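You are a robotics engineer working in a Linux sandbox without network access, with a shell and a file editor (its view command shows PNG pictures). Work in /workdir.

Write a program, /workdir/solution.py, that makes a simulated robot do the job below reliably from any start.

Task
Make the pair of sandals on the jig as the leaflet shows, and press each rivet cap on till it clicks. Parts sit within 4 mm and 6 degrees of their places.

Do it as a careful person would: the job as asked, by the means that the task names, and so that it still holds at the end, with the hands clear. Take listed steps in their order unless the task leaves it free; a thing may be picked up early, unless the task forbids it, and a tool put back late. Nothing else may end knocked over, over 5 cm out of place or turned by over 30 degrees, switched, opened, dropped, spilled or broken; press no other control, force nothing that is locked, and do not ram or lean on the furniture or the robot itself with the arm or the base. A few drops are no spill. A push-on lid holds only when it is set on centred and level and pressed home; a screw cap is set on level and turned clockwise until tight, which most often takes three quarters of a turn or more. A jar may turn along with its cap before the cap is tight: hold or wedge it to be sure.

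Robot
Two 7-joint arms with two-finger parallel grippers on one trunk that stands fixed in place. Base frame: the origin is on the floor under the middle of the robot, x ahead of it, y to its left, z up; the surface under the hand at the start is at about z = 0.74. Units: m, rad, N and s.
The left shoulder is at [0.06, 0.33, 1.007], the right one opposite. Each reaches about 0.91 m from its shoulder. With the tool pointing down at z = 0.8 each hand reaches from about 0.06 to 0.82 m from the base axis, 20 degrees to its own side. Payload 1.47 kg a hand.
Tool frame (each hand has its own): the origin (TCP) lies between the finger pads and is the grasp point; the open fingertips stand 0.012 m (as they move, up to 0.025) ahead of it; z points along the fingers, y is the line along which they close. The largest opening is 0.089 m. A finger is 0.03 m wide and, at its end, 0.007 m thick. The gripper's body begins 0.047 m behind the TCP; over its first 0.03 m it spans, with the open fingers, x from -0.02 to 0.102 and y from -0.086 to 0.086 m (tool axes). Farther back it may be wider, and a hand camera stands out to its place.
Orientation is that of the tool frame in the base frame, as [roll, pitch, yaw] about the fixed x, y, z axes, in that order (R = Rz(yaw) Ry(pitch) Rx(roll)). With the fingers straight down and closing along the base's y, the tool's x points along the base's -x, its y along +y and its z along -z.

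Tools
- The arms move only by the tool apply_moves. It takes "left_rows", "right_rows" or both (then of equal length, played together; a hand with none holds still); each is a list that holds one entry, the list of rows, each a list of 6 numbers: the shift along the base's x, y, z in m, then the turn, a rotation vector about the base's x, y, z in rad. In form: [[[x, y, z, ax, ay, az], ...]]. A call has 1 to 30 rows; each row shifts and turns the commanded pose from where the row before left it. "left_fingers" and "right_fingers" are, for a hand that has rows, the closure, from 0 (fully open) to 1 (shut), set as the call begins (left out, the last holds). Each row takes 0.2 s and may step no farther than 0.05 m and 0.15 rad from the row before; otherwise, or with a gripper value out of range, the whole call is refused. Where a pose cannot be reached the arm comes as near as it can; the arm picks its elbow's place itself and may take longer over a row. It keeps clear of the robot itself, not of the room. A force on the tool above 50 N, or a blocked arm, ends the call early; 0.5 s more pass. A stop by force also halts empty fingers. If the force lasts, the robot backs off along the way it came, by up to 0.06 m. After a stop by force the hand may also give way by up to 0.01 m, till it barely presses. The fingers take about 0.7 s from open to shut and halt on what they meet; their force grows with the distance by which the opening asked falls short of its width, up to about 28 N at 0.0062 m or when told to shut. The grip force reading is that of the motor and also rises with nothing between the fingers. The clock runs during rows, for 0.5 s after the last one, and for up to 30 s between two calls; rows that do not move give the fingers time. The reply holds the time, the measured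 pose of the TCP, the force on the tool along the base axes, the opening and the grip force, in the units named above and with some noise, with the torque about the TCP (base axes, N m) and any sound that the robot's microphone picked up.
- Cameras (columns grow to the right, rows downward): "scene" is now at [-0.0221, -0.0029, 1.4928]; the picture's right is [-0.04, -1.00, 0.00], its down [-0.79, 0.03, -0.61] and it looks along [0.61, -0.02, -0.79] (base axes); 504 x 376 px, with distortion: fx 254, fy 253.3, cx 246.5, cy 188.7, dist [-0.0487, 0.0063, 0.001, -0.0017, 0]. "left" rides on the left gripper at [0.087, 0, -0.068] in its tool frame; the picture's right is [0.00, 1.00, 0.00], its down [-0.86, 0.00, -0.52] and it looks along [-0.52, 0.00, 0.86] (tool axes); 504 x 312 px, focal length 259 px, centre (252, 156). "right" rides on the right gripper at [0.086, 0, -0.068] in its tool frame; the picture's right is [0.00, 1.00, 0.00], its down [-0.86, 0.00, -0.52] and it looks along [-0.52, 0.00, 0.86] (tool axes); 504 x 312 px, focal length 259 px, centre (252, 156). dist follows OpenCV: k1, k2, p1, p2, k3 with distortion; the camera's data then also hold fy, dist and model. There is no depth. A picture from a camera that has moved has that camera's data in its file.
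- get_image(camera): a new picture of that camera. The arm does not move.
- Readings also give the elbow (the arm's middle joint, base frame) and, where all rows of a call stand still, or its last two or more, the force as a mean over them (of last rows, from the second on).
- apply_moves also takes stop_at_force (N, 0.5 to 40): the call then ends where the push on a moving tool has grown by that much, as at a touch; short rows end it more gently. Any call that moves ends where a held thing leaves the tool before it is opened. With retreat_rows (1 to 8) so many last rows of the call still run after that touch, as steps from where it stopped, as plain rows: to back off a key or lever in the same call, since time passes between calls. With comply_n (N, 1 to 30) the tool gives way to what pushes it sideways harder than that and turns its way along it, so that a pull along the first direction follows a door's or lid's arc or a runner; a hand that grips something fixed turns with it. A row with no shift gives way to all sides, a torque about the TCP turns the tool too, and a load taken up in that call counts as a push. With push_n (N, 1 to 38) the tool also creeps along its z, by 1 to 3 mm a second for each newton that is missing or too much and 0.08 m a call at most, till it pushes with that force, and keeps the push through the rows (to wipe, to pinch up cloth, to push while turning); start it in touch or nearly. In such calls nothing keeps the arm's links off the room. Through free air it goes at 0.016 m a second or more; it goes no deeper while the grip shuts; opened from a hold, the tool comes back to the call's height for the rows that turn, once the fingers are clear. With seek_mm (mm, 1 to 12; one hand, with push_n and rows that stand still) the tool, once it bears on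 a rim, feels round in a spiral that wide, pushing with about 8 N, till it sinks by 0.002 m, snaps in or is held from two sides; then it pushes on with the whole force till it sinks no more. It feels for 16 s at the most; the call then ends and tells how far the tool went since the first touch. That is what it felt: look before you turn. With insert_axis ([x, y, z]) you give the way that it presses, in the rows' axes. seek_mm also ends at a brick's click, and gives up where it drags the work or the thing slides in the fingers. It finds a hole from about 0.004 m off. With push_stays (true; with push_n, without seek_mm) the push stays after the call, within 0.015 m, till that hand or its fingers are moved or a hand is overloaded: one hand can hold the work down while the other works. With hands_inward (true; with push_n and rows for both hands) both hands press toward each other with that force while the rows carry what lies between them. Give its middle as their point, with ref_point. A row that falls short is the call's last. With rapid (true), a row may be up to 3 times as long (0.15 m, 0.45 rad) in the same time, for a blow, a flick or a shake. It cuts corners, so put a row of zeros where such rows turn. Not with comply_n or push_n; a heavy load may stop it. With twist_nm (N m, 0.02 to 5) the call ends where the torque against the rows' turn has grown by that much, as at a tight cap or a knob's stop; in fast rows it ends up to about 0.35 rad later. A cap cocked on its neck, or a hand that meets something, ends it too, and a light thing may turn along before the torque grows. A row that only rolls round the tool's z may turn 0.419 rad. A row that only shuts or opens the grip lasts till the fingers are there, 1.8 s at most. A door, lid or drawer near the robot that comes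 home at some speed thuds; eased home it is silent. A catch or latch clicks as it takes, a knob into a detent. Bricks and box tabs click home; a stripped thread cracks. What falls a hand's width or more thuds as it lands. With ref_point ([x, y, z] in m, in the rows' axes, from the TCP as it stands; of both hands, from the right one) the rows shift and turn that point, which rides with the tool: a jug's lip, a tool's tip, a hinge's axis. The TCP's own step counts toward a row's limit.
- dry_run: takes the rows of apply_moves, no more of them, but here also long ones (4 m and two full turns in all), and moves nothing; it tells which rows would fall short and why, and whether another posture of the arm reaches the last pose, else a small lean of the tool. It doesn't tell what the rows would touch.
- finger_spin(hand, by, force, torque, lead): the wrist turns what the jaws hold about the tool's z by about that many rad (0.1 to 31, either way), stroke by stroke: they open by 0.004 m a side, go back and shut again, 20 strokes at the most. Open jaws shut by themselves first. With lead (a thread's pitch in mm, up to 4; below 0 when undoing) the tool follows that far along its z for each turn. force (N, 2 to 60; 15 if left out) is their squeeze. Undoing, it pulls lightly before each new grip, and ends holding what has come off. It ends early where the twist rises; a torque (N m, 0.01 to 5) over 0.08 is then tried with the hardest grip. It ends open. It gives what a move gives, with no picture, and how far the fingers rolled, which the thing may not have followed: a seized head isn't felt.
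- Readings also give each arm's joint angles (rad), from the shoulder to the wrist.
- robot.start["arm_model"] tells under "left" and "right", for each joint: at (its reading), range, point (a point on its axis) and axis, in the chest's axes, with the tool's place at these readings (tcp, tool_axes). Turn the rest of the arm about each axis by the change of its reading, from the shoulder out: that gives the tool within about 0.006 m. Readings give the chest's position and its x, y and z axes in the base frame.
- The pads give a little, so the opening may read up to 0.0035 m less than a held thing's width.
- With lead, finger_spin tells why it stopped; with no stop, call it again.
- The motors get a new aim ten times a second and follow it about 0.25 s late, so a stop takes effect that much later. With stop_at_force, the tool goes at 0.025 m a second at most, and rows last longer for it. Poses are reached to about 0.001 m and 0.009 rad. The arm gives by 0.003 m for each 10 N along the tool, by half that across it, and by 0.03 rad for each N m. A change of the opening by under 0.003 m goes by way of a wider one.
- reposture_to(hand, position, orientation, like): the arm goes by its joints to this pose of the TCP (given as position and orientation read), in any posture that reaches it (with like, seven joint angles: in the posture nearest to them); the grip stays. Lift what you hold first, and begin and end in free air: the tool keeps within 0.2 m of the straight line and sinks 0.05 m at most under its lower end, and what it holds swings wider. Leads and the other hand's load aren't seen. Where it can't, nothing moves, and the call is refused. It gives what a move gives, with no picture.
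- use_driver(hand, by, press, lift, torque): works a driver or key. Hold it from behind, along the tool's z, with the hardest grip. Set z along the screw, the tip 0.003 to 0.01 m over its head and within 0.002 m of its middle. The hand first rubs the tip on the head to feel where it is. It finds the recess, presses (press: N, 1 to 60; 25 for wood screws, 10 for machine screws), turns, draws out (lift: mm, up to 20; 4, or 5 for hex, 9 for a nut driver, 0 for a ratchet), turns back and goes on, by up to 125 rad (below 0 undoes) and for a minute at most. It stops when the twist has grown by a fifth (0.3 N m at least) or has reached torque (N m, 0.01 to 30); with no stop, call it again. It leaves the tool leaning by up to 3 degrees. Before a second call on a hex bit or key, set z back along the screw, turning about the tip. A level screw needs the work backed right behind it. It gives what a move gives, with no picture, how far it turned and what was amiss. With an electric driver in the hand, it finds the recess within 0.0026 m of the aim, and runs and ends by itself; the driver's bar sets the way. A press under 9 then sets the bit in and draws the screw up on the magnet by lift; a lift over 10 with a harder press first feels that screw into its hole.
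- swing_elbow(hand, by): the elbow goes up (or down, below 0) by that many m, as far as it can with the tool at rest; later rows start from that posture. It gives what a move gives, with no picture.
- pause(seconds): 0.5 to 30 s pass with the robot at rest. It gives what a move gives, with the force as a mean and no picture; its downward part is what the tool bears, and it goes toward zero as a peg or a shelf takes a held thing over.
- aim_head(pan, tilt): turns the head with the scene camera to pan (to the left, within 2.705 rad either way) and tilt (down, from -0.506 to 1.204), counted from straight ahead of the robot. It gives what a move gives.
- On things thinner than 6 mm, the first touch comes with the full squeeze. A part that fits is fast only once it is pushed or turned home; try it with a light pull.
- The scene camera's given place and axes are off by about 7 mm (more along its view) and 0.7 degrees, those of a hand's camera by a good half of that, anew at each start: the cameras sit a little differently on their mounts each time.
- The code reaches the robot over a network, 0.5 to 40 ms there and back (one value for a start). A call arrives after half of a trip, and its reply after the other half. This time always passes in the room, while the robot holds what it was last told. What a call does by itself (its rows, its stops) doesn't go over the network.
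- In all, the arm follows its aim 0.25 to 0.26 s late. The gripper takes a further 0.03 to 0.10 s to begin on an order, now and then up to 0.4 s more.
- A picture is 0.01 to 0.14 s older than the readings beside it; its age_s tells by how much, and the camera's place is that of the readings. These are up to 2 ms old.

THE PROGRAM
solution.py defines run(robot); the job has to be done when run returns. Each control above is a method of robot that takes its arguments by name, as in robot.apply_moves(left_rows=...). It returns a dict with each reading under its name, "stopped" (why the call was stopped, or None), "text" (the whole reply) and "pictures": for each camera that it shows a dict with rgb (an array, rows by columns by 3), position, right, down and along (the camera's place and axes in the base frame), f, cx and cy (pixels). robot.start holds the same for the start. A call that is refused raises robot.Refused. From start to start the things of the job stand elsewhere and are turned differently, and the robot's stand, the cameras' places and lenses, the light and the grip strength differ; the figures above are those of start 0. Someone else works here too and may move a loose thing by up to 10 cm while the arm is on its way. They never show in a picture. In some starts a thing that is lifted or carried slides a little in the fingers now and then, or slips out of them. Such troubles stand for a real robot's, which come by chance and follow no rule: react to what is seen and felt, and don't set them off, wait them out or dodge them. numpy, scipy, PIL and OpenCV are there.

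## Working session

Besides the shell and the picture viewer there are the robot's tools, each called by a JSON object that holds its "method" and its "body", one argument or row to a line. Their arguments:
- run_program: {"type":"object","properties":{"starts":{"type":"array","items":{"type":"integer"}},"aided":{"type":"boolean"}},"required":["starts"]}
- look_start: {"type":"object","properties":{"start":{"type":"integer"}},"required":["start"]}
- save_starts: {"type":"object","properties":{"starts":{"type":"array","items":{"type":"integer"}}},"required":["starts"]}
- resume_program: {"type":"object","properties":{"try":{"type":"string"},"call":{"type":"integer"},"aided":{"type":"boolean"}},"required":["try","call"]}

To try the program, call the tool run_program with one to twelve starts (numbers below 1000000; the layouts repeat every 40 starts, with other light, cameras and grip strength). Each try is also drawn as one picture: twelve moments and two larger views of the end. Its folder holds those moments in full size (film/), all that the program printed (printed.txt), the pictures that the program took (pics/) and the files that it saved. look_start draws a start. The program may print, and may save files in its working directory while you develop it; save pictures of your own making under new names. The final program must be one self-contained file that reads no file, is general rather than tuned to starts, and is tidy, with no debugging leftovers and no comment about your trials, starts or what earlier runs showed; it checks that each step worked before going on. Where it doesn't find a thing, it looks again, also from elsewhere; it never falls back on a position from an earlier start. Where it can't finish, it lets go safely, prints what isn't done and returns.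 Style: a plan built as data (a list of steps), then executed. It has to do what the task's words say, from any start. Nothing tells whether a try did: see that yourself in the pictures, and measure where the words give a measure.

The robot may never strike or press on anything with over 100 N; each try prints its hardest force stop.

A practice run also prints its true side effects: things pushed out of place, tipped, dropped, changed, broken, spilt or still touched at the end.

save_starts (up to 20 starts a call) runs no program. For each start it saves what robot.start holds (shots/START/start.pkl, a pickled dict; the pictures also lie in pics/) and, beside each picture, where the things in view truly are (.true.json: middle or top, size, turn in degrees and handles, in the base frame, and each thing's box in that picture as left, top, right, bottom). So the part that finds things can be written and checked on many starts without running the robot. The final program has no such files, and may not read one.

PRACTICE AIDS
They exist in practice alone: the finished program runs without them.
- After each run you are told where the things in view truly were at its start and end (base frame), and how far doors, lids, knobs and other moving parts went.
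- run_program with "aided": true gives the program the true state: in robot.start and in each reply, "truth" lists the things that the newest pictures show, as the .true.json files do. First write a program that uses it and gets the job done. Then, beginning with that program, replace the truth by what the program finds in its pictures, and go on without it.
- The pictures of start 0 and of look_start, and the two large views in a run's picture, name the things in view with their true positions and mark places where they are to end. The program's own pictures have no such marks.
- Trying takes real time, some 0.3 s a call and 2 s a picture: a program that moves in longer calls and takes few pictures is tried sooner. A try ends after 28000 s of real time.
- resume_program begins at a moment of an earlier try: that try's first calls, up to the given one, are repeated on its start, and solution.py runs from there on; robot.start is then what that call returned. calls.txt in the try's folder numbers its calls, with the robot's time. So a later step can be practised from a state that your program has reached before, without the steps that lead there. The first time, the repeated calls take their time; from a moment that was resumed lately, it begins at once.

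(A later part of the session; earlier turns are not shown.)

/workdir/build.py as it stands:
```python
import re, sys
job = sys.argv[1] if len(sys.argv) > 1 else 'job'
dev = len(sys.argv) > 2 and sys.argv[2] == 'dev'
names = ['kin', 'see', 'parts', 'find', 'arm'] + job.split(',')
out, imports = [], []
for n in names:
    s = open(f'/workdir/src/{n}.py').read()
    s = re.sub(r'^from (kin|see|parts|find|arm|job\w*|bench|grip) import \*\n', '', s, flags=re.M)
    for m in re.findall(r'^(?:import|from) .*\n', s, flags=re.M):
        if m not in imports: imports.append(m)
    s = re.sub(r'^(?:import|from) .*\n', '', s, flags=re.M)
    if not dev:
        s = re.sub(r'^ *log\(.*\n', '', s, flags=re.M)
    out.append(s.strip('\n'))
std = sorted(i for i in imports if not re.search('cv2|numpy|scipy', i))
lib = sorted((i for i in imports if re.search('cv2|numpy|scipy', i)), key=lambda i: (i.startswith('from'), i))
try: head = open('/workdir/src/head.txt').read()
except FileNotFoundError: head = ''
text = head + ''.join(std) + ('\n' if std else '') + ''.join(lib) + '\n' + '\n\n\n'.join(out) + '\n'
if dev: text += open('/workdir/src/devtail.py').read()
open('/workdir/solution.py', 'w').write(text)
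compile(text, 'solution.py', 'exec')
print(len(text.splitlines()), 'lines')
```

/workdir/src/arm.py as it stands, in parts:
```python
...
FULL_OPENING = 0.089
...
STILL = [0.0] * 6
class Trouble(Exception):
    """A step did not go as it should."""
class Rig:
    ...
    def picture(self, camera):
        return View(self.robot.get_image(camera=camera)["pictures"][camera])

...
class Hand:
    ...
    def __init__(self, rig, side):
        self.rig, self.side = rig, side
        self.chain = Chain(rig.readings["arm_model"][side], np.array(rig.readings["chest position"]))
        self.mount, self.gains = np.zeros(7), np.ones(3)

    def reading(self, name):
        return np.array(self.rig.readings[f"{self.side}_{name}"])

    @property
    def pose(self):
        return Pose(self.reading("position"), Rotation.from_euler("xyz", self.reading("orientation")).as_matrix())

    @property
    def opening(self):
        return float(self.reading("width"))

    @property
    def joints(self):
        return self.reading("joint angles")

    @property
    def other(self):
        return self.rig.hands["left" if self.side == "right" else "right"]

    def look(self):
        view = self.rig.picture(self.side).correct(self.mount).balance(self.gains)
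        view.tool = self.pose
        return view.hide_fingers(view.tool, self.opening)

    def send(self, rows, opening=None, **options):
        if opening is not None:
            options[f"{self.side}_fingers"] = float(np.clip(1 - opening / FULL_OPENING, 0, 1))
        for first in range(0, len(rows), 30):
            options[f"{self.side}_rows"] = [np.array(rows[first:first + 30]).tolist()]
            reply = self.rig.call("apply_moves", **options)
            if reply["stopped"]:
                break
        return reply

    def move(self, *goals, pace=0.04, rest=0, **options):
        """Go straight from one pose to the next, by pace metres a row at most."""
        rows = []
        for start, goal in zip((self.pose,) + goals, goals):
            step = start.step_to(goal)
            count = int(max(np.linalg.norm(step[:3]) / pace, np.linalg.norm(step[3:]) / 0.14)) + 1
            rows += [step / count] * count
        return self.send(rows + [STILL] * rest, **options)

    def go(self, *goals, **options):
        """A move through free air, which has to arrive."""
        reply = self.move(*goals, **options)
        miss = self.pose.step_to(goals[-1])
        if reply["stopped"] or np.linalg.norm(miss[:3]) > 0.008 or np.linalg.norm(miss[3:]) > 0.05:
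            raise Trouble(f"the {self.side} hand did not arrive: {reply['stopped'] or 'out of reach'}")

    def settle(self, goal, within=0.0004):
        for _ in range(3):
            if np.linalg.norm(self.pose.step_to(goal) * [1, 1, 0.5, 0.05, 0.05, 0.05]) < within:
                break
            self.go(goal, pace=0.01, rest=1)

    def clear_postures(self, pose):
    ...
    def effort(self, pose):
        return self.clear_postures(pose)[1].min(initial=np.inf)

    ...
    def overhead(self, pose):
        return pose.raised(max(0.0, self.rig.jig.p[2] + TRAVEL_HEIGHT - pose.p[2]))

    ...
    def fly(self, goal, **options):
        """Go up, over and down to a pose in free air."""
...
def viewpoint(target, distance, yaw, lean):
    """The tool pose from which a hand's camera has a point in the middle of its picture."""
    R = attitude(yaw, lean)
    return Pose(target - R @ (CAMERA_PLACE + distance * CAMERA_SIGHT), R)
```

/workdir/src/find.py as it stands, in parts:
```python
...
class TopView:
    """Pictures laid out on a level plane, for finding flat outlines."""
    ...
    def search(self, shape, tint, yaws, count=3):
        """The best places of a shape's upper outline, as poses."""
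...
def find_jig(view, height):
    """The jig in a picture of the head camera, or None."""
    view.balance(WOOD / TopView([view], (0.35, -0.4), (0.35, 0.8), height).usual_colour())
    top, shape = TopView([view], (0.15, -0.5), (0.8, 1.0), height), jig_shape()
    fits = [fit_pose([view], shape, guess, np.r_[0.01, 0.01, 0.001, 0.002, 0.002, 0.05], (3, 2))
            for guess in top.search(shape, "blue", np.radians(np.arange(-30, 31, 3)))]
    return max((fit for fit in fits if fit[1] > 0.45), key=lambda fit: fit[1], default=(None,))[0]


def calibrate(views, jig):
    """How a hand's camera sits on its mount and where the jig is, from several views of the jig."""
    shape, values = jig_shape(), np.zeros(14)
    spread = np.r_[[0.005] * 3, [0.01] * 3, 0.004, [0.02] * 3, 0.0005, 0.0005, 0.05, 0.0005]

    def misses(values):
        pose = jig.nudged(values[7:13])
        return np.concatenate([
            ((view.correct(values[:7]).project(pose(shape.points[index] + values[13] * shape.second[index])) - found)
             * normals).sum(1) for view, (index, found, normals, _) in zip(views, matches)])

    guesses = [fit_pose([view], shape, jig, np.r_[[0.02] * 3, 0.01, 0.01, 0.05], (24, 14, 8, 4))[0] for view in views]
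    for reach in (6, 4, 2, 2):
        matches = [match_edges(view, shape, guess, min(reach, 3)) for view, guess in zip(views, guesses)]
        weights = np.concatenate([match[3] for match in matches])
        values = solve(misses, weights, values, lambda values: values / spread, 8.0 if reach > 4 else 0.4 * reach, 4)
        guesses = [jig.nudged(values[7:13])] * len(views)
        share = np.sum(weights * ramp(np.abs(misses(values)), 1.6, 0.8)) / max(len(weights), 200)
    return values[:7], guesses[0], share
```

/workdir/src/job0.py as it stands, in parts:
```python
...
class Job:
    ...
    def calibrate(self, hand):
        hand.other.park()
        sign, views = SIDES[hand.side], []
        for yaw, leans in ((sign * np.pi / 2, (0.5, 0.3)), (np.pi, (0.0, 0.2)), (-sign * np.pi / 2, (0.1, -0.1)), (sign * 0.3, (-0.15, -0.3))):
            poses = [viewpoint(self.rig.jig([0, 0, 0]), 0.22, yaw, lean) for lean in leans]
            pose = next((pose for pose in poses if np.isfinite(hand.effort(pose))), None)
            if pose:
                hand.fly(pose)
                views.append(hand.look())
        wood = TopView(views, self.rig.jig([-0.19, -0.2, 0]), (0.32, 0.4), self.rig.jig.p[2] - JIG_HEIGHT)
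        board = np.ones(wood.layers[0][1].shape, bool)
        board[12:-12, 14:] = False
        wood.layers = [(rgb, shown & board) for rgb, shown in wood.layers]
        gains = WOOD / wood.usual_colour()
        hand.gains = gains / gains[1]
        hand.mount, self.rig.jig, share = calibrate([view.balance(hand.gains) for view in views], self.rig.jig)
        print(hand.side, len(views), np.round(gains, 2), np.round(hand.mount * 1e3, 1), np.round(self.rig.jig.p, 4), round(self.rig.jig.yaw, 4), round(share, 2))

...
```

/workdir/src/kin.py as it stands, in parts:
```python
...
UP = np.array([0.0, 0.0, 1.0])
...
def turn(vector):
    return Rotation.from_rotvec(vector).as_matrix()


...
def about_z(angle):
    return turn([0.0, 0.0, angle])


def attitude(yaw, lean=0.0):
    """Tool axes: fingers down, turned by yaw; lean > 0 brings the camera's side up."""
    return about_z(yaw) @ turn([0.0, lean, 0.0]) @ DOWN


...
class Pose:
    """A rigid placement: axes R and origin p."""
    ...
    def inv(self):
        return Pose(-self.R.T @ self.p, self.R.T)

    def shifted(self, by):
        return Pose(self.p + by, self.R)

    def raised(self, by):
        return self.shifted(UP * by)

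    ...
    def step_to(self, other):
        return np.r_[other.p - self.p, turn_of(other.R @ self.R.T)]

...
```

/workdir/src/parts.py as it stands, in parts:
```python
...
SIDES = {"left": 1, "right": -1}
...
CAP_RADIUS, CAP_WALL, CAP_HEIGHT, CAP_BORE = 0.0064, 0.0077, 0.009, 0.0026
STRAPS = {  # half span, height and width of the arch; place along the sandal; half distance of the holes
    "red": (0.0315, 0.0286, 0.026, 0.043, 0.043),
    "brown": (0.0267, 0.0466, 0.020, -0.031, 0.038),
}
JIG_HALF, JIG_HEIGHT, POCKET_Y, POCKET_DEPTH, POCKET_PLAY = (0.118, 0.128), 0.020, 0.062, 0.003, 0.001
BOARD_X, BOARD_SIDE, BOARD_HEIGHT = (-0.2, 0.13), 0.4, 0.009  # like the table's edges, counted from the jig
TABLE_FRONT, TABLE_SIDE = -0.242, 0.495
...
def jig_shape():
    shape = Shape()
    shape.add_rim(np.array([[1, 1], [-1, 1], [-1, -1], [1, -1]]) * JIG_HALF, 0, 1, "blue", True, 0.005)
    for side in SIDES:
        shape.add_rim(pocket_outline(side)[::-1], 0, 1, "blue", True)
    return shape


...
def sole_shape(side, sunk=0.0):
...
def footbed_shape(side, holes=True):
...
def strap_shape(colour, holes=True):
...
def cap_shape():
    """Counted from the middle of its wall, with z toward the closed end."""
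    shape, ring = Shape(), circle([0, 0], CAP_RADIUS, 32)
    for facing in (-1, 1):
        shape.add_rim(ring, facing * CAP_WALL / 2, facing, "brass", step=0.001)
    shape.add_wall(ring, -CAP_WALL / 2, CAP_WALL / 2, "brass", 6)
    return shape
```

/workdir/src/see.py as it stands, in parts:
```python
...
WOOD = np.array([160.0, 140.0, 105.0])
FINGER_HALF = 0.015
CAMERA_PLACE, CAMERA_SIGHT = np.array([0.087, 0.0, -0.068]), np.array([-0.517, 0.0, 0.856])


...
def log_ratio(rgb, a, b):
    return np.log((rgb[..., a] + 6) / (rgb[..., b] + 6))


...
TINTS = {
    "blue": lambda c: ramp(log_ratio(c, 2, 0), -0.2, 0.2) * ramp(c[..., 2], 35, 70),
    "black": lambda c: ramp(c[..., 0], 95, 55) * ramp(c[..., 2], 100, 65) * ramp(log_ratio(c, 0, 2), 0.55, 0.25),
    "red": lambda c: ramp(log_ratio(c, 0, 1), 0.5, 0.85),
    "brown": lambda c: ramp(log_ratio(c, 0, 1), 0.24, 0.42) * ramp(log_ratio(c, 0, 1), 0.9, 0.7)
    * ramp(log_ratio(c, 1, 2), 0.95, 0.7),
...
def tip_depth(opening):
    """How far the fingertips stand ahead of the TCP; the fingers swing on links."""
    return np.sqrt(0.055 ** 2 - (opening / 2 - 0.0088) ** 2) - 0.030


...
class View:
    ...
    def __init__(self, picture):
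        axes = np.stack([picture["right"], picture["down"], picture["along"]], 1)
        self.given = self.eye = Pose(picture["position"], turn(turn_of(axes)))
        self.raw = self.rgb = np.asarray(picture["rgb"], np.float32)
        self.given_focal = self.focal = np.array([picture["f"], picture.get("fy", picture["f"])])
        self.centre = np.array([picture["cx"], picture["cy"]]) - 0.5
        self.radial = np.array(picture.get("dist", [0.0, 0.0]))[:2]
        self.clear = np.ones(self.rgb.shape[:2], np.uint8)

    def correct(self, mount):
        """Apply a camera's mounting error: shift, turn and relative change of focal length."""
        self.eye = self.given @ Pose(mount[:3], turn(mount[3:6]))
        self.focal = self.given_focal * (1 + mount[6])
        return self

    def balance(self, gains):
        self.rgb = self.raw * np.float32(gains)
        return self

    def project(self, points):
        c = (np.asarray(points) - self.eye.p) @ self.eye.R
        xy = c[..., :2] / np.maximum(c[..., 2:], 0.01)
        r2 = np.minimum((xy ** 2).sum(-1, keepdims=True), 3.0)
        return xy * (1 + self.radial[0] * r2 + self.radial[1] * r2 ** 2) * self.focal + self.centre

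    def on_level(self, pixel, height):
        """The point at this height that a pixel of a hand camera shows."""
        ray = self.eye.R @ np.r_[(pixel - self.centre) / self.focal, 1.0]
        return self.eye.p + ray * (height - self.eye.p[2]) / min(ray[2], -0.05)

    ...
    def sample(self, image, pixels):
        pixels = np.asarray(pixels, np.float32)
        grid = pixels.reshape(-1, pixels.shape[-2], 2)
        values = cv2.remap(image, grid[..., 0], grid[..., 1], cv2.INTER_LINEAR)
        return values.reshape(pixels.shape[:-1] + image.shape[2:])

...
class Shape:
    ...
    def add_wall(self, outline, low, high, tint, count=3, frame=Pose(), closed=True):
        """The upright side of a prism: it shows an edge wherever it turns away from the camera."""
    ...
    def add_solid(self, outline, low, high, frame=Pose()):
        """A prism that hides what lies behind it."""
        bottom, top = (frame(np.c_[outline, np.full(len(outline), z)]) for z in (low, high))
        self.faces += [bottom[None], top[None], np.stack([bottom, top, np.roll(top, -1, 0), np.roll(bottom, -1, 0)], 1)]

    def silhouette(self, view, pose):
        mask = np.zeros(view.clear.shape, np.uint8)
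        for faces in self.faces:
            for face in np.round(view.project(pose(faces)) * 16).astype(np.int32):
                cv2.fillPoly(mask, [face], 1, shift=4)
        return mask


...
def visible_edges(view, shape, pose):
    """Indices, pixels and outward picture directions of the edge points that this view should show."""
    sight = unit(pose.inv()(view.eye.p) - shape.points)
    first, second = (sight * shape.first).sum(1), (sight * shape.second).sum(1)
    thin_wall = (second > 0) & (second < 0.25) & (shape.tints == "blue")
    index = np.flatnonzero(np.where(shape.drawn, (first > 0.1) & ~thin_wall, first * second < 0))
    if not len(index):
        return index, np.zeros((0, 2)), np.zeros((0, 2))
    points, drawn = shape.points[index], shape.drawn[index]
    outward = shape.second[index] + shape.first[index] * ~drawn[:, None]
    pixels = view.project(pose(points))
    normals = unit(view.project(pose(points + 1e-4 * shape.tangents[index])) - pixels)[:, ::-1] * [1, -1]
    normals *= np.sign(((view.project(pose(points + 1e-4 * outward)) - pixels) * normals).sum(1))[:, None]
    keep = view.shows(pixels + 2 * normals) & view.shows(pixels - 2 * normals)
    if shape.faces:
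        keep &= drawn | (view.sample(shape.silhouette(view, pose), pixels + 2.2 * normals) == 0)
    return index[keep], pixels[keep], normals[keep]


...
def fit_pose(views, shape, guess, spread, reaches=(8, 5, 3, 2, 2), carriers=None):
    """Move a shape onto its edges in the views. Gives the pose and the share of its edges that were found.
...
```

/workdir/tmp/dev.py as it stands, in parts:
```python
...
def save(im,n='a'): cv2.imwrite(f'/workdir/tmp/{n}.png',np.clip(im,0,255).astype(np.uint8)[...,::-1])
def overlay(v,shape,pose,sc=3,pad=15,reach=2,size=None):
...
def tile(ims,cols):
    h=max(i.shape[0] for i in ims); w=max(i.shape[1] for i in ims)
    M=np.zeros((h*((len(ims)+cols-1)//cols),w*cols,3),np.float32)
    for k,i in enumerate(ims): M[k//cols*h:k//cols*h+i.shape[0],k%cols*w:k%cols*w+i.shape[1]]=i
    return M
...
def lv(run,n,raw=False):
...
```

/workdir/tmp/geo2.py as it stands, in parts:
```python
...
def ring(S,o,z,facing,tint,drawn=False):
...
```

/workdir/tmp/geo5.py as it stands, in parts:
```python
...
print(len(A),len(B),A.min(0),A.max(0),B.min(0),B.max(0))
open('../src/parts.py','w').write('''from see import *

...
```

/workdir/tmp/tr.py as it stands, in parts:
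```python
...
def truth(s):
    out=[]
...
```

```bash
cd /workdir; python3 - <<'E'
s=open('src/see.py').read()
s=s.replace("CAMERA_PLACE, CAMERA_SIGHT = np.array([0.087, 0.0, -0.068]), np.array([-0.517, 0.0, 0.856])\n",
"CAMERA = Pose([0.0865, 0.0, -0.0672], turn([0.0, -0.5437, 0.0]) @ about_z(np.pi / 2))  # in a hand's tool axes\n")
open('src/see.py','w').write(s)
s=open('src/arm.py').read()
s=s.replace("R @ (CAMERA_PLACE + distance * CAMERA_SIGHT), R)","R @ CAMERA([0, 0, distance]), R)")
s=s.replace('''        self.mount, self.gains = np.zeros(7), np.ones(3)
''','''        self.mount, self.gains, self.bias = np.zeros(7), np.ones(3), np.zeros(3)
        self.aim = self.pose
''')
s=s.replace('''        return Pose(self.reading("position"), Rotation.from_euler("xyz", self.reading("orientation")).as_matrix())
''','''        axes = Rotation.from_euler("xyz", self.reading("orientation")).as_matrix()
        return Pose(self.reading("position") - self.bias, axes)
''')
s=s.replace('''        view = self.rig.picture(self.side).correct(self.mount).balance(self.gains)
        view.tool = self.pose
''','''        """A picture; it also tells by how much the position readings differ from the camera's."""
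        view = self.rig.picture(self.side).correct(self.mount).balance(self.gains)
        view.tool = view.given @ CAMERA.inv()
        self.bias += 0.6 * np.clip(self.pose.p - view.tool.p, -0.001, 0.001)
''')
s=s.replace('''        for start, goal in zip((self.pose,) + goals, goals):''','''        for start, goal in zip((self.aim,) + goals, goals):''')
s=s.replace('''        return self.send(rows + [STILL] * rest, **options)
''','''        reply = self.send(rows + [STILL] * rest, **options)
        cut_short = reply["stopped"] or any("out of reach" in key for key in reply)
        self.aim = self.pose if cut_short else goals[-1]
        return reply
''')
s=s.replace('''    def settle(self, goal, within=0.0004):
        for _ in range(3):
            if np.linalg.norm(self.pose.step_to(goal) * [1, 1, 0.5, 0.05, 0.05, 0.05]) < within:
                break
            self.go(goal, pace=0.01, rest=1)
''','''    def settle(self, points=((0, 0, 0),), within=0.0004):
        """Trim the aim until these points, in tool axes, are where it should put them."""
        arm = np.ptp(points, axis=0).max()
        for _ in range(4):
            misses = self.aim(points) - self.pose(points)
            if np.linalg.norm(misses * [1, 1, 0.5], axis=1).max() < within:
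                break
            twist = self.pose.step_to(self.aim)[3:] * min(0.8, 8 * arm)
            shift = misses.mean(0) - np.cross(twist, self.pose.R @ np.mean(points, 0))
            self.send([np.r_[np.clip(0.85 * shift, -0.004, 0.004), twist], STILL])

    def felt(self):
        """The force on the tool, as a mean over a moment at rest."""
        self.send([STILL] * 3)
        return self.reading("mean force")
''')
s=s.replace('''        if reply["stopped"]:
            raise Trouble(f"the {self.side} arm was stopped''','''        self.aim = self.pose if reply["stopped"] else pose
        if reply["stopped"]:
            raise Trouble(f"the {self.side} arm was stopped''')
open('src/arm.py','w').write(s)
s=open('src/find.py').read()
s=s.replace("def calibrate(views, jig):","def calibrate(views, jig, height_doubt):")
s=s.replace("[0.02] * 3, 0.0005, 0.0005, 0.05, 0.0005]","0.02, 0.02, height_doubt, 0.0005, 0.0005, 0.05, 0.0005]")
open('src/find.py','w').write(s)
s=open('src/job0.py').read()
a=s.index("        sign, views = SIDES"); b=s.index("        wood = TopView")
s=s[:a]+'''        sign, views = SIDES[hand.side], []
        for yaw, lean, distance, aside in ((np.pi / 2, 0.4, 0.2, 0.06), (np.pi, 0.0, 0.25, -0.07), (-np.pi / 2, 0.1, 0.25, 0.07), (0.3, -0.15, 0.2, -0.06)):
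            target = self.rig.jig.p + about_z(sign * yaw) @ [0, sign * aside, 0]
            poses = [viewpoint(target, distance, sign * yaw, lean - less) for less in (0, 0.2, 0.4)]
            pose = next((pose for pose in poses if np.isfinite(hand.effort(pose))), None)
            if pose:
                hand.fly(pose)
                views.append(hand.look())
'''+s[b:]
s=s.replace('''        hand.mount, self.rig.jig, share = calibrate([view.balance(hand.gains) for view in views], self.rig.jig)
''','''        _, seen, share = calibrate([view.balance(hand.gains) for view in views], self.rig.jig, 0.02)
        above = Pose(seen([-0.09, 0, tip_depth(0) + 0.006]), attitude(sign * np.pi / 2))
        hand.fly(above.raised(0.02))
        hand.go(above, opening=0.0, rest=3)
        reply = hand.move(above.raised(-0.012), pace=0.001, stop_at_force=2.5)
        f = hand.felt()
        z = hand.pose.p[2] - tip_depth(0)
        hand.move(hand.overhead(above), opening=FULL_OPENING)
        hand.mount, self.rig.jig, share = calibrate(views, Pose(np.r_[seen.p[:2], z], seen.R), 0.00002)
        print("seen", np.round(seen.p[2], 4), f, np.round(hand.bias * 1e3, 1), end=" ")
''')
open('src/job0.py','w').write(s)
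E
python3 -c "
import sys; sys.path.insert(0,'src')
from see import *
print(CAMERA.R)"; python3 build.py job0 dev
```

```text
[[ 1.90025886e-16 -8.55800512e-01 -5.17305987e-01]
 [ 1.00000000e+00  2.22044605e-16  0.00000000e+00]
 [ 1.14865004e-16 -5.17305987e-01  8.55800512e-01]]
868 lines
```

{"method": "run_program", "body": {
  "starts": [1,2,19,28]
}}

```text
start 1: the program ran to its end; ended at 77 s after 56 calls; force stops 0; side effects: none; picture: runs/011_start1/film.png
truly, at the start (base frame, m): left-foot sandal sole middle [0.6, 0.16, 0.764], turned -90.0 degrees; left-foot cork footbed middle [0.588, 0.354, 0.754], turned 39.0 degrees; red toe strap middle [0.416, 0.382, 0.76], turned 139.0 degrees; brown instep strap middle [0.459, 0.26, 0.772], turned -88.0 degrees; right-foot sandal sole middle [0.6, -0.25, 0.764], turned -90.0 degrees; right-foot cork footbed middle [0.6, -0.382, 0.754], turned -90.0 degrees; red toe strap middle [0.391, -0.443, 0.753], turned 129.0 degrees; brown instep strap middle [0.388, -0.328, 0.769], turned 43.0 degrees; rivet cap middle [0.414, 0.132, 0.754], turned -103.0 degrees; rivet cap middle [0.362, 0.303, 0.745], turned 30.0 degrees; rivet cap middle [0.362, -0.05, 0.746], turned 89.0 degrees; rivet cap middle [0.361, 0.212, 0.745], turned 118.0 degrees; rivet cap middle [0.362, 0.168, 0.745], turned 13.0 degrees; rivet cap middle [0.408, -0.235, 0.754], turned 119.0 degrees; rivet cap middle [0.363, -0.099, 0.745], turned 172.0 degrees; rivet cap middle [0.366, -0.193, 0.745], turned 158.0 degrees
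truly, at the end (base frame, m): left-foot sandal sole middle [0.6, 0.16, 0.764], turned -90.0 degrees; left-foot cork footbed middle [0.588, 0.354, 0.754], turned 39.0 degrees; red toe strap middle [0.416, 0.382, 0.76], turned 139.0 degrees; brown instep strap middle [0.459, 0.26, 0.772], turned -88.0 degrees; right-foot sandal sole middle [0.6, -0.25, 0.764], turned -90.0 degrees; right-foot cork footbed middle [0.6, -0.382, 0.754], turned -90.0 degrees; red toe strap middle [0.391, -0.443, 0.753], turned 129.0 degrees; brown instep strap middle [0.388, -0.328, 0.769], turned 43.0 degrees; rivet cap middle [0.414, 0.132, 0.754], turned -103.0 degrees; rivet cap middle [0.362, 0.303, 0.745], turned 30.0 degrees; rivet cap middle [0.362, -0.05, 0.746], turned 89.0 degrees; rivet cap middle [0.361, 0.212, 0.745], turned 118.0 degrees; rivet cap middle [0.362, 0.168, 0.745], turned 13.0 degrees; rivet cap middle [0.363, -0.099, 0.745], turned 172.0 degrees; sandal jig middle [0.59, -0.045, 0.759], turned -90.0 degrees; sandal making board middle [0.555, -0.045, 0.744], turned -90.0 degrees
seen 0.7693 [0.23 0.35 0.25] [-0.7  0.2 -0.4] right 4 [1.14 1.12 1.13] [ 2.1  0.6 -2.8  3.2 -2.1 -0.3 -2.6] [ 0.5908 -0.0455  0.7694] 0.0028 0.97
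seen 0.7684 [-0.06  0.09  0.16] [-0.4  0.6  0. ] left 4 [1.24 1.15 1.11] [ 3.2  4.9  6.6  7.3 -0.3  2.1 -0.4] [ 0.5905 -0.0456  0.7689] -0.0007 0.93
76.7

start 2: the program ran to its end; ended at 77 s after 56 calls; force stops 0; side effects: none; picture: runs/011_start2/film.png
truly, at the start (base frame, m): left-foot sandal sole middle [0.6, 0.26, 0.764], turned -90.0 degrees; left-foot cork footbed middle [0.578, 0.44, 0.754], turned -115.0 degrees; red toe strap middle [0.424, 0.392, 0.763], turned -94.0 degrees; brown instep strap middle [0.363, 0.171, 0.764], turned -89.0 degrees; right-foot sandal sole middle [0.6, -0.15, 0.764], turned -90.0 degrees; right-foot cork footbed middle [0.617, -0.346, 0.754], turned 110.0 degrees; red toe strap middle [0.418, -0.336, 0.763], turned -156.0 degrees; brown instep strap middle [0.44, -0.15, 0.772], turned -90.0 degrees; rivet cap middle [0.39, -0.095, 0.754], turned -118.0 degrees; rivet cap middle [0.42, 0.286, 0.754], turned -48.0 degrees; rivet cap middle [0.368, 0.077, 0.745], turned -82.0 degrees; rivet cap middle [0.454, 0.295, 0.754], turned 151.0 degrees; rivet cap middle [0.369, -0.221, 0.745], turned 148.0 degrees; rivet cap middle [0.378, 0.006, 0.745], turned 171.0 degrees; rivet cap middle [0.395, -0.034, 0.754], turned -176.0 degrees; rivet cap middle [0.507, -0.231, 0.754], turned -132.0 degrees
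truly, at the end (base frame, m): left-foot sandal sole middle [0.6, 0.26, 0.764], turned -90.0 degrees; left-foot cork footbed middle [0.578, 0.44, 0.754], turned -115.0 degrees; red toe strap middle [0.424, 0.392, 0.763], turned -94.0 degrees; brown instep strap middle [0.363, 0.171, 0.764], turned -89.0 degrees; right-foot sandal sole middle [0.6, -0.15, 0.764], turned -90.0 degrees; right-foot cork footbed middle [0.617, -0.346, 0.754], turned 110.0 degrees; red toe strap middle [0.418, -0.336, 0.763], turned -156.0 degrees; brown instep strap middle [0.44, -0.15, 0.772], turned -90.0 degrees; rivet cap middle [0.42, 0.286, 0.754], turned -48.0 degrees; rivet cap middle [0.368, 0.077, 0.745], turned -82.0 degrees; rivet cap middle [0.454, 0.295, 0.754], turned 151.0 degrees; rivet cap middle [0.369, -0.221, 0.745], turned 148.0 degrees; rivet cap middle [0.378, 0.006, 0.745], turned 171.0 degrees; rivet cap middle [0.395, -0.034, 0.754], turned -176.0 degrees; sandal jig middle [0.59, 0.055, 0.759], turned -90.0 degrees; sandal making board middle [0.555, 0.055, 0.744], turned -90.0 degrees
seen 0.7694 [-0.15 -0.06  0.26] [-0.  -1.  -0.3] right 4 [1.38 1.47 1.58] [ 1.   2.   0.4  0.6  5.4 -1.  -2.5] [0.5901 0.0555 0.7691] -0.0001 0.95
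seen 0.7688 [0.04 0.03 0.35] [-0.4 -0.2  0.1] left 4 [1.6  1.77 2.02] [-3.6 -0.3  1.   4.5  4.1  8.3  0.7] [0.5906 0.0552 0.7689] -0.0006 0.96
77.3

start 19: the program ran to its end; ended at 79 s after 56 calls; force stops 0; side effects: none; picture: runs/011_start19/film.png
truly, at the start (base frame, m): left-foot sandal sole middle [0.6, 0.26, 0.764], turned -90.0 degrees; left-foot cork footbed middle [0.596, 0.483, 0.751], turned 117.0 degrees; red toe strap middle [0.406, 0.462, 0.76], turned -80.0 degrees; brown instep strap middle [0.387, 0.27, 0.769], turned -127.0 degrees; right-foot sandal sole middle [0.6, -0.15, 0.764], turned -90.0 degrees; right-foot cork footbed middle [0.6, -0.282, 0.754], turned -90.0 degrees; red toe strap middle [0.418, -0.32, 0.763], turned -43.0 degrees; brown instep strap middle [0.359, -0.14, 0.75], turned 92.0 degrees; rivet cap middle [0.451, -0.176, 0.754], turned -179.0 degrees; rivet cap middle [0.418, 0.052, 0.754], turned -91.0 degrees; rivet cap middle [0.383, 0.19, 0.745], turned -172.0 degrees; rivet cap middle [0.447, 0.194, 0.754], turned -14.0 degrees; rivet cap middle [0.364, 0.342, 0.745], turned 136.0 degrees; rivet cap middle [0.366, -0.044, 0.745], turned 47.0 degrees; rivet cap middle [0.382, 0.027, 0.745], turned -128.0 degrees; rivet cap middle [0.371, -0.235, 0.745], turned 70.0 degrees
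truly, at the end (base frame, m): left-foot sandal sole middle [0.6, 0.26, 0.764], turned -90.0 degrees; left-foot cork footbed middle [0.596, 0.483, 0.751], turned 117.0 degrees; red toe strap middle [0.406, 0.462, 0.76], turned -80.0 degrees; brown instep strap middle [0.387, 0.27, 0.769], turned -127.0 degrees; right-foot sandal sole middle [0.6, -0.15, 0.764], turned -90.0 degrees; right-foot cork footbed middle [0.6, -0.282, 0.754], turned -90.0 degrees; red toe strap middle [0.418, -0.32, 0.763], turned -43.0 degrees; brown instep strap middle [0.359, -0.14, 0.75], turned 92.0 degrees; rivet cap middle [0.418, 0.052, 0.754], turned -91.0 degrees; rivet cap middle [0.383, 0.19, 0.745], turned -172.0 degrees; rivet cap middle [0.447, 0.194, 0.754], turned -14.0 degrees; rivet cap middle [0.364, 0.342, 0.745], turned 136.0 degrees; rivet cap middle [0.366, -0.044, 0.745], turned 47.0 degrees; rivet cap middle [0.382, 0.027, 0.745], turned -128.0 degrees; rivet cap middle [0.371, -0.235, 0.745], turned 70.0 degrees; sandal jig middle [0.59, 0.055, 0.759], turned -90.0 degrees
seen 0.7681 [-0.28  0.    0.23] [-1.  -0.3 -0.5] right 4 [1.19 1.23 1.18] [-0.9  3.1 -3.1 -3.9 -7.1 -2.5  1.2] [0.5911 0.055  0.7695] 0.0027 0.94
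seen 0.7694 [0.2  0.17 0.16] [-0.6  0.5  0.3] left 4 [1.29 1.35 1.29] [ 3.2  0.2  1.6  3.7 -2.2 -2.6  1.2] [0.5906 0.0546 0.7687] -0.0014 0.95
78.5

start 28: the program ran to its end; ended at 83 s after 56 calls; force stops 0; side effects: none; picture: runs/011_start28/film.png
truly, at the start (base frame, m): left-foot sandal sole middle [0.5, 0.16, 0.764], turned -90.0 degrees; left-foot cork footbed middle [0.515, 0.384, 0.751], turned -106.0 degrees; red toe strap middle [0.307, 0.323, 0.76], turned -162.0 degrees; brown instep strap middle [0.258, 0.0, 0.75], turned 92.0 degrees; right-foot sandal sole middle [0.5, -0.25, 0.764], turned -90.0 degrees; right-foot cork footbed middle [0.517, -0.442, 0.754], turned -90.0 degrees; red toe strap middle [0.327, -0.421, 0.76], turned 99.0 degrees; brown instep strap middle [0.34, -0.25, 0.772], turned -90.0 degrees; rivet cap middle [0.296, -0.197, 0.754], turned 54.0 degrees; rivet cap middle [0.375, 0.25, 0.754], turned 155.0 degrees; rivet cap middle [0.404, -0.34, 0.754], turned 117.0 degrees; sandal jig middle [0.49, -0.045, 0.759], turned -90.0 degrees; sandal making board middle [0.455, -0.045, 0.744], turned -90.0 degrees; sandal leaflet middle [0.759, -0.06, 0.873], turned -97.0 degrees
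truly, at the end (base frame, m): left-foot sandal sole middle [0.5, 0.16, 0.764], turned -90.0 degrees; left-foot cork footbed middle [0.515, 0.384, 0.751], turned -106.0 degrees; red toe strap middle [0.307, 0.323, 0.76], turned -162.0 degrees; brown instep strap middle [0.258, 0.0, 0.75], turned 92.0 degrees; right-foot sandal sole middle [0.5, -0.25, 0.764], turned -90.0 degrees; right-foot cork footbed middle [0.517, -0.442, 0.754], turned -90.0 degrees; red toe strap middle [0.327, -0.421, 0.76], turned 99.0 degrees; brown instep strap middle [0.34, -0.25, 0.772], turned -90.0 degrees; rivet cap middle [0.264, -0.089, 0.745], turned -150.0 degrees; rivet cap middle [0.294, 0.14, 0.754], turned 174.0 degrees; rivet cap middle [0.375, 0.25, 0.754], turned 155.0 degrees; rivet cap middle [0.282, -0.136, 0.745], turned -104.0 degrees; rivet cap middle [0.263, -0.353, 0.745], turned -26.0 degrees; rivet cap middle [0.404, -0.34, 0.754], turned 117.0 degrees; sandal jig middle [0.49, -0.045, 0.759], turned -90.0 degrees; sandal making board middle [0.455, -0.045, 0.744], turned -90.0 degrees
seen 0.7694 [ 0.01 -0.03  0.21] [ 0.6 -0.6 -0.4] right 4 [1.26 1.32 1.32] [ 1.8 -1.6 14.2 -3.2  9.9 -0.9  0.7] [ 0.4896 -0.0447  0.7694] 0.0028 0.95
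seen 0.7671 [0.   0.36 0.47] [-0.2 -0.3  0.3] left 4 [1.34 1.36 1.35] [ 0.7 -3.5  4.2 -6.2 -5.   0.7  3.4] [ 0.49   -0.0446  0.7685] -0.0011 0.96
83.3
```

```bash
cd /workdir; cat > tmp/t.py <<'E'
from dev import *
ims=[]
for run in ('011_start1','011_start2','011_start28'):
    for n in (4,5,10,11): ims.append(cv2.resize(lv(run,n).rgb,None,fx=0.75,fy=0.75,interpolation=cv2.INTER_AREA))
save(tile(ims,4))
E
python3 tmp/t.py
```

```text
(no output)
```

View /workdir/tmp/a.png

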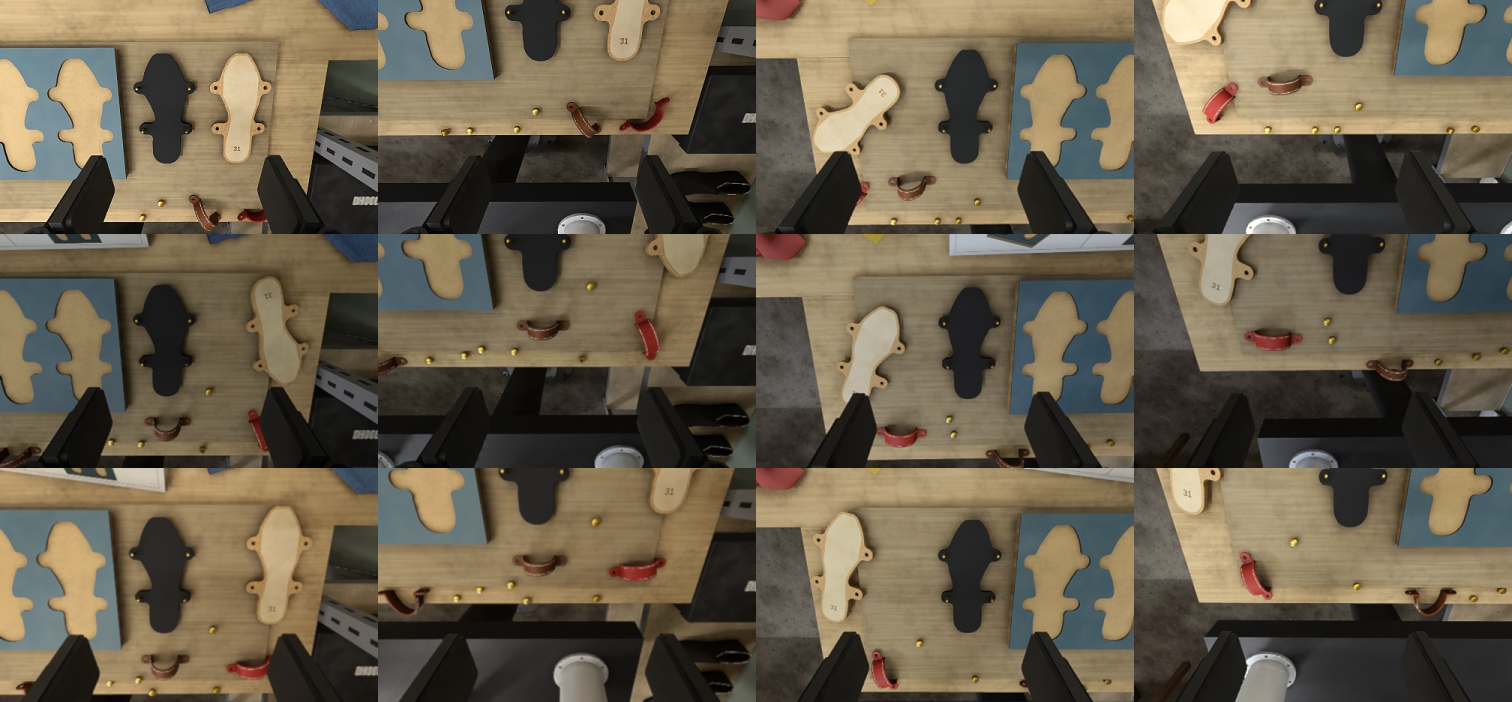

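```bash
cd /workdir; python3 - <<'E'
s=open('src/see.py').read()
s=s.replace('''    def balance(self, gains):
        self.rgb = self.raw * np.float32(gains)
        return self
''','''    def balance(self, gains):
        """Take out the camera's colour cast, and even out its exposure on whatever has the colour of wood."""
        rgb = self.raw * np.float32(gains)
        some = cv2.blur(rgb, (3, 3))[::3, ::3]
        wood = some[(np.abs(log_ratio(some, 0, 1) - 0.13) < 0.08) & (np.abs(log_ratio(some, 1, 2) - 0.29) < 0.1)]
        self.rgb = rgb * np.float32(WOOD[1] / np.percentile(wood[:, 1], 45) if len(wood) > 1000 else 1)
        return self
''')
open('src/see.py','w').write(s)
s=open('src/parts.py').read()
s=s.replace('''    shape.add_wall(ring, -CAP_WALL / 2, CAP_WALL / 2, "brass", 6)
    return shape
''','''    shape.add_wall(ring, -CAP_WALL / 2, CAP_WALL / 2, "brass", 6)
    shape.add_solid(ring[::2], -CAP_WALL / 2, CAP_WALL / 2)
    return shape


JIG = jig_shape()
SHAPES = {"cap": cap_shape(),
          **{f"{side} sole": sole_shape(side) for side in SIDES},
          **{f"{side} footbed": footbed_shape(side) for side in SIDES},
          **{f"{colour} strap": strap_shape(colour) for colour in STRAPS}}


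def floor_under(jig, point):
    """The height of the jig, the board or the table at a place."""
    x, y, _ = jig.inv()(point)
    if abs(x) < JIG_HALF[0] and abs(y) < JIG_HALF[1]:
        return jig.p[2]
    on_board = BOARD_X[0] < x < BOARD_X[1] and abs(y) < BOARD_SIDE
    return jig.p[2] - JIG_HEIGHT - (0 if on_board else BOARD_HEIGHT)


def on_table(jig, point):
    x, y, _ = jig.inv()(point)
    return TABLE_FRONT - 0.03 < x < 0.26 and abs(y) < TABLE_SIDE + 0.03
''')
open('src/parts.py','w').write(s)
s=open('src/find.py').read()
s=s.replace("    top, shape = TopView([view], (0.15, -0.5), (0.8, 1.0), height), jig_shape()\n","    top = TopView([view], (0.15, -0.5), (0.8, 1.0), height)\n")
s=s.replace("fit_pose([view], shape, guess, np.r_[0.01","fit_pose([view], JIG, guess, np.r_[0.01").replace("top.search(shape, ","top.search(JIG, ")
s=s.replace("    shape, values = jig_shape(), np.zeros(14)\n","    shape, values = JIG, np.zeros(14)\n")
s+='''

class Thing:
    """A part as it was seen; score tells how well the pictures bear that out, from 0 to 1."""

    def __init__(self, kind, pose, score):
        self.kind, self.pose, self.score = kind, pose, score
        self.shape, self.sort = SHAPES[kind], kind.split()[-1]

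    @property
    def middle(self):
        return self.pose(self.shape.middle)

    def same_as(self, other):
        reach = {"cap": 0.009, "strap": 0.02}.get(self.sort, 0.04)
        return self.sort == other.sort and np.linalg.norm(self.middle - other.middle) < reach


def distinct(things):
    kept = []
    for thing in sorted(things, key=lambda thing: -thing.score):
        if not any(thing.same_as(other) for other in kept):
            kept.append(thing)
    return kept


def tint_map(view, tint):
    if tint not in view.maps:
        view.maps[tint] = np.float32(TINTS[tint](cv2.GaussianBlur(view.rgb, (0, 0), 0.8)))
    return view.maps[tint] * view.clear


def patches(view, tint, jig, lift, areas):
    """The patches of a tint on the table whose area is in a range: each as a mask, a pixel and a point."""
    mask = cv2.morphologyEx(np.uint8(tint_map(view, tint) > 0.5), cv2.MORPH_CLOSE, np.ones((3, 3)))
    count, labels, stats, middles = cv2.connectedComponentsWithStats(mask)
    for label in np.flatnonzero(stats[1:, cv2.CC_STAT_AREA] > 15) + 1:
        point = view.on_level(middles[label], jig.p[2] - JIG_HEIGHT + lift)
        point = view.on_level(middles[label], floor_under(jig, point) + lift)
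        area = stats[label, cv2.CC_STAT_AREA] * (view.eye.inv()(point)[2] / view.focal[0]) ** 2
        if on_table(jig, point) and areas[0] < area < areas[1]:
            yield labels == label, middles[label], point


def overlap(view, shape, pose, tint):
    """How well a shape's silhouette agrees with a tint, on it and close around it; None if it is out of sight."""
    inside = shape.silhouette(view, pose, 0.5) * view.clear
    if inside.sum() < 25:
        return None
    around = cv2.dilate(inside, np.ones((7, 7))) * view.clear
    likeness = tint_map(view, tint)
    return float((likeness * inside).sum() / (inside.sum() + (likeness * (around - inside)).sum()))


def judged(kind, views, pose, share):
    """A fitted part, scored by its edges and its colour."""
    tint = {"cap": "brass", "red strap": "red", "brown strap": "brown"}.get(kind)
    overlaps = [overlap(view, SHAPES[kind], pose, tint) for view in views] if tint else [1.0]
    overlaps = [value for value in overlaps if value is not None] or [0.0]
    return Thing(kind, pose, float(np.sqrt(share * np.mean(overlaps)) if tint else share))


def fitted(kind, views, guess, reaches=(7, 4, 3, 2, 2)):
    """Fit a part to the views from a guess. One view alone leaves its height close to the guess."""
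    shape = SHAPES[kind]
    depth = 0.004 if len(views) > 1 else 0.0003 if kind == "cap" else 0.002
    tilt = {"cap": 0.02, "strap": 0.15}.get(kind.split()[-1], 0.05)
    return judged(kind, views, *fit_pose(views, shape, guess, np.r_[0.005, 0.005, depth, tilt, tilt, 0.2], reaches))


def flat_guesses(kind, views, jig, around, reach):
    shape, tint = SHAPES[kind], "black" if "sole" in kind else "cream"
    top = TopView(views, around - reach, (2 * reach, 2 * reach), jig.p[2] - JIG_HEIGHT + 0.01)
    for pose in top.search(shape, tint, np.radians(np.arange(0, 360, 4))):
        if on_table(jig, pose.p):
            sight = pose.p - views[-1].eye.p
            yield pose
            if floor_under(jig, pose.p) > pose.p[2] + 0.01:
                yield pose.shifted(sight * JIG_HEIGHT / sight[2])


def strap_guesses(kind, views, jig, around, reach):
    """For each patch of the strap's colour, the ways of standing or lying that match its outline best."""
    view, shape, colour = views[-1], SHAPES[kind], kind.split()[0]
    standing = [about_z(yaw) for yaw in np.radians(np.arange(0, 180, 15))]
    fallen = [R @ turn([0, angle, 0]) for angle in (np.pi / 2, -np.pi / 2, np.pi) for R in standing]
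    for mask, pixel, point in patches(view, colour, jig, 0.015, (4e-4, 5e-3)):
        if np.abs(point - around)[:2].max() < reach:
            trials = []
            for R in standing + fallen:
                pose = Pose(point - R @ shape.middle, R)
                pose = pose.raised(floor_under(jig, point) - pose(shape.points)[:, 2].min())
                for _ in range(2):
                    drawn = shape.silhouette(view, pose) * view.clear
                    if drawn.any():
                        middle = np.mean(np.nonzero(drawn), 1)[::-1]
                        pose = pose.shifted(view.on_level(pixel, point[2]) - view.on_level(middle, point[2]))
                trials.append(((mask & (drawn > 0)).sum() / (mask | (drawn > 0)).sum(), pose))
            yield from (pose for match, pose in sorted(trials, key=lambda trial: -trial[0])[:4] if match > 0.3)


def cap_guesses(kind, views, jig, around, reach):
    """For each brass patch, a standing cap and the best lying one, at the height on which the views agree."""
    view, shape = views[-1], SHAPES[kind]
    for mask, pixel, point in patches(view, "brass", jig, CAP_HEIGHT / 2, (5e-5, 3.5e-4)):
        if np.abs(point - around)[:2].max() < reach:
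            if len(views) > 1:
                line = np.array([view.on_level(pixel, z) for z in jig.p[2] + np.arange(-0.028, 0.04, 0.001)])
                agreement = views[0].sample(cv2.blur(tint_map(views[0], "brass"), (15, 15)), views[0].project(line))
                point = line[(agreement - 3 * np.abs(line[:, 2] - point[2])).argmax()]
            yield Pose(point)
            lying = [Pose(point + UP * 0.002 * (len(views) == 1), about_z(yaw) @ turn([0, np.pi / 2, 0]))
                     for yaw in np.radians(np.arange(0, 180, 20))]
            lying.sort(key=lambda pose: -sum(overlap(each, shape, pose, "brass") or 0 for each in views))
            yield from lying[:2]


def find(kind, views, jig, around, reach):
    """The parts of a kind that the views show near a place, the surest first."""
    guesses = {"cap": cap_guesses, "strap": strap_guesses}.get(kind.split()[-1], flat_guesses)
    things = [fitted(kind, views, guess) for guess in guesses(kind, views, jig, around, reach)]
    return distinct(thing for thing in things if thing.score > 0.3)
'''
open('src/find.py','w').write(s)
s=open('src/see.py').read()
s=s.replace("        self.clear = np.ones(self.rgb.shape[:2], np.uint8)\n","        self.clear, self.maps = np.ones(self.rgb.shape[:2], np.uint8), {}\n")
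s=s.replace('''    def silhouette(self, view, pose):
        mask = np.zeros(view.clear.shape, np.uint8)
        for faces in self.faces:
            for face in np.round(view.project(pose(faces)) * 16).astype(np.int32):
                cv2.fillPoly(mask, [face], 1, shift=4)
        return mask
''','''    @property
    def middle(self):
        return (self.points.min(0) + self.points.max(0)) / 2

    def silhouette(self, view, pose):
        mask = np.zeros(view.clear.shape, np.uint8)
        for faces in self.faces:
            for face in np.round(view.project(pose(faces)) * 16).astype(np.int32):
                cv2.fillPoly(mask, [face], 1, shift=4)
        return mask
''')
open('src/see.py','w').write(s)
s=open('src/find.py').read()
s=s.replace("shape.silhouette(view, pose, 0.5)","shape.silhouette(view, pose)")
open('src/find.py','w').write(s)
E
cat > tmp/sv.py <<'E'
from dev import *
from find import *
from tr import truth
NAME={'left sole':'left-foot sandal sole','right sole':'right-foot sandal sole','left footbed':'left-foot cork footbed','right footbed':'right-foot cork footbed','red strap':'red toe strap','brown strap':'brown instep strap','cap':'rivet cap'}
ims=[]
for run in sys.argv[1:]:
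    s=int(run.split('start')[1])%40; T=truth(s); allt=[]; t0=time.time()
    for ns in ((4,5),(10,11)):
        V=[lv(run,n) for n in ns]; J=V[0].jig; mid=J([0,0.25*SIDES[V[0].h],0])
        for kind in SHAPES:
            if 'sole' in kind or 'bed' in kind: th=find(kind,V,J,mid,0.3)
            else: th=[t for v in V for t in find(kind,[v],J,mid,0.5)]
            for t in th: t.V=V
            allt+=th
    print(run,round(time.time()-t0,1))
    for t in sorted(distinct(allt),key=lambda t:t.kind):
        c=[o for o in T if o['name']==NAME[t.kind]]; o=min(c,key=lambda o:np.linalg.norm(o['centre']-t.middle)); d=(t.middle-o['centre'])*1e3
        print('  %-13s %.2f'%(t.kind,t.score),(t.middle*1e3).round().astype(int),'tilt %d'%np.degrees(t.pose.tilt), ('d %s true tilt %d'%(d.round().astype(int),o['tilt'])) if np.linalg.norm(d)<20 else '??')
E
python3 tmp/sv.py 011_start2 011_start28
```

```text
011_start2 27.9
  brown strap   0.75 [362 171 762] tilt 1 d [-1  0 -2] true tilt 0
  brown strap   0.69 [ 441 -150  772] tilt 2 d [1 0 0] true tilt 0
  brown strap   0.58 [366 145 763] tilt 170 ??
  brown strap   0.58 [762 554 763] tilt 172 ??
  brown strap   0.47 [ 452 -319  773] tilt 168 ??
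  cap           0.87 [369  79 746] tilt 90 d [1 2 1] true tilt 0
  cap           0.86 [396 -32 755] tilt 90 d [1 2 1] true tilt 0
  cap           0.84 [ 372 -221  747] tilt 89 d [3 0 2] true tilt 180
  cap           0.83 [ 506 -230  754] tilt 0 d [-1  1  0] true tilt 0
  cap           0.83 [379   6 744] tilt 0 d [ 1  0 -1] true tilt 0
  cap           0.77 [455 295 755] tilt 89 d [1 0 1] true tilt 0
  cap           0.77 [421 286 755] tilt 89 d [1 0 1] true tilt 0
  cap           0.68 [392 -96 756] tilt 90 d [ 2 -1  2] true tilt 0
  cap           0.64 [779 414 744] tilt 0 ??
  cap           0.33 [ 569 -106  756] tilt 89 ??
  left footbed  0.99 [578 440 758] tilt 0 d [0 0 4] true tilt 0
  left footbed  0.37 [ 545 -377  755] tilt 7 ??
  left sole     0.93 [600 260 763] tilt 0 d [ 0  0 -1] true tilt 0
  red strap     0.81 [ 434 -332  763] tilt 171 d [16  4  0] true tilt 0
  red strap     0.70 [424 392 763] tilt 2 d [0 0 0] true tilt 0
  right footbed 0.97 [ 617 -345  759] tilt 7 d [0 1 5] true tilt 8
  right footbed 0.36 [ 602 -152  774] tilt 3 ??
  right sole    0.92 [ 600 -149  765] tilt 0 d [0 1 1] true tilt 0
011_start28 30.5
  brown strap   0.74 [ 341 -251  771] tilt 5 d [ 1 -1 -1] true tilt 0
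  brown strap   0.62 [659 459 764] tilt 162 ??
  brown strap   0.60 [264  44 752] tilt 86 ??
  brown strap   0.40 [270  16 763] tilt 174 ??
  cap           0.86 [296 141 755] tilt 90 ??
  cap           0.85 [265 -86 746] tilt 90 ??
  cap           0.84 [ 282 -133  746] tilt 90 ??
  cap           0.84 [ 405 -340  756] tilt 89 d [1 0 2] true tilt 0
  cap           0.84 [ 264 -354  747] tilt 89 ??
  cap           0.81 [678 313 744] tilt 0 ??
  cap           0.70 [ 260 -223  747] tilt 90 ??
  cap           0.65 [ 297 -200  756] tilt 89 d [ 1 -3  2] true tilt 0
  cap           0.64 [377 249 755] tilt 90 d [ 2 -1  1] true tilt 0
  left footbed  0.66 [514 381 758] tilt 3 d [-1 -3  7] true tilt 6
  left footbed  0.33 [594 365 756] tilt 3 ??
  left sole     0.95 [500 160 763] tilt 0 d [ 0  0 -1] true tilt 0
  red strap     0.72 [ 327 -420  762] tilt 8 d [0 1 2] true tilt 6
  red strap     0.64 [307 322 761] tilt 7 d [ 0 -1  1] true tilt 6
  red strap     0.60 [334 343 763] tilt 169 ??
  right footbed 0.98 [ 517 -441  761] tilt 0 d [0 1 7] true tilt 0
  right sole    0.88 [ 499 -250  764] tilt 0 d [-1  0  0] true tilt 0
```

```bash
cd /workdir; cat > tmp/t.py <<'E'
from dev import *
from find import *
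ims=[]
for run,n,kind,p in (('011_start2',5,'red strap',(0.418,-0.336,0.763)),('011_start2',11,'brown strap',(0.363,0.171,0.764)),('011_start28',11,'brown strap',(0.258,0,0.75)),('011_start28',11,'red strap',(0.307,0.323,0.76)),('011_start28',5,'brown strap',(0.34,-0.25,0.772))):
    v=lv(run,n); c=v.project(np.array(p)).astype(int); col=kind.split()[0]
    def crop(im): 
        im=cv2.copyMakeBorder(np.float32(im),50,50,50,50,cv2.BORDER_CONSTANT)[c[1]:c[1]+100,c[0]:c[0]+100]
        return cv2.resize(im,None,fx=2.6,fy=2.6,interpolation=cv2.INTER_CUBIC)
    ims+=[crop(v.rgb),crop(np.repeat(tint_map(v,col)[...,None]*255,3,2))]
    G=list(strap_guesses(kind,[v],v.jig,np.array(p),0.06))
    for g in (G+G+G+[None]*3)[:3]:
        if g is None: ims.append(np.zeros((10,10,3))); continue
        t=fitted(kind,[v],g); im=overlay(v,t.shape,t.pose,size=260); cv2.putText(im,'%.2f %d>%d'%(t.score,np.degrees(g.tilt),np.degrees(t.pose.tilt)),(3,15),0,0.55,(255,255,255),1); ims.append(im)
save(tile(ims,5))
E
python3 tmp/t.py
```

```text
(no output)
```

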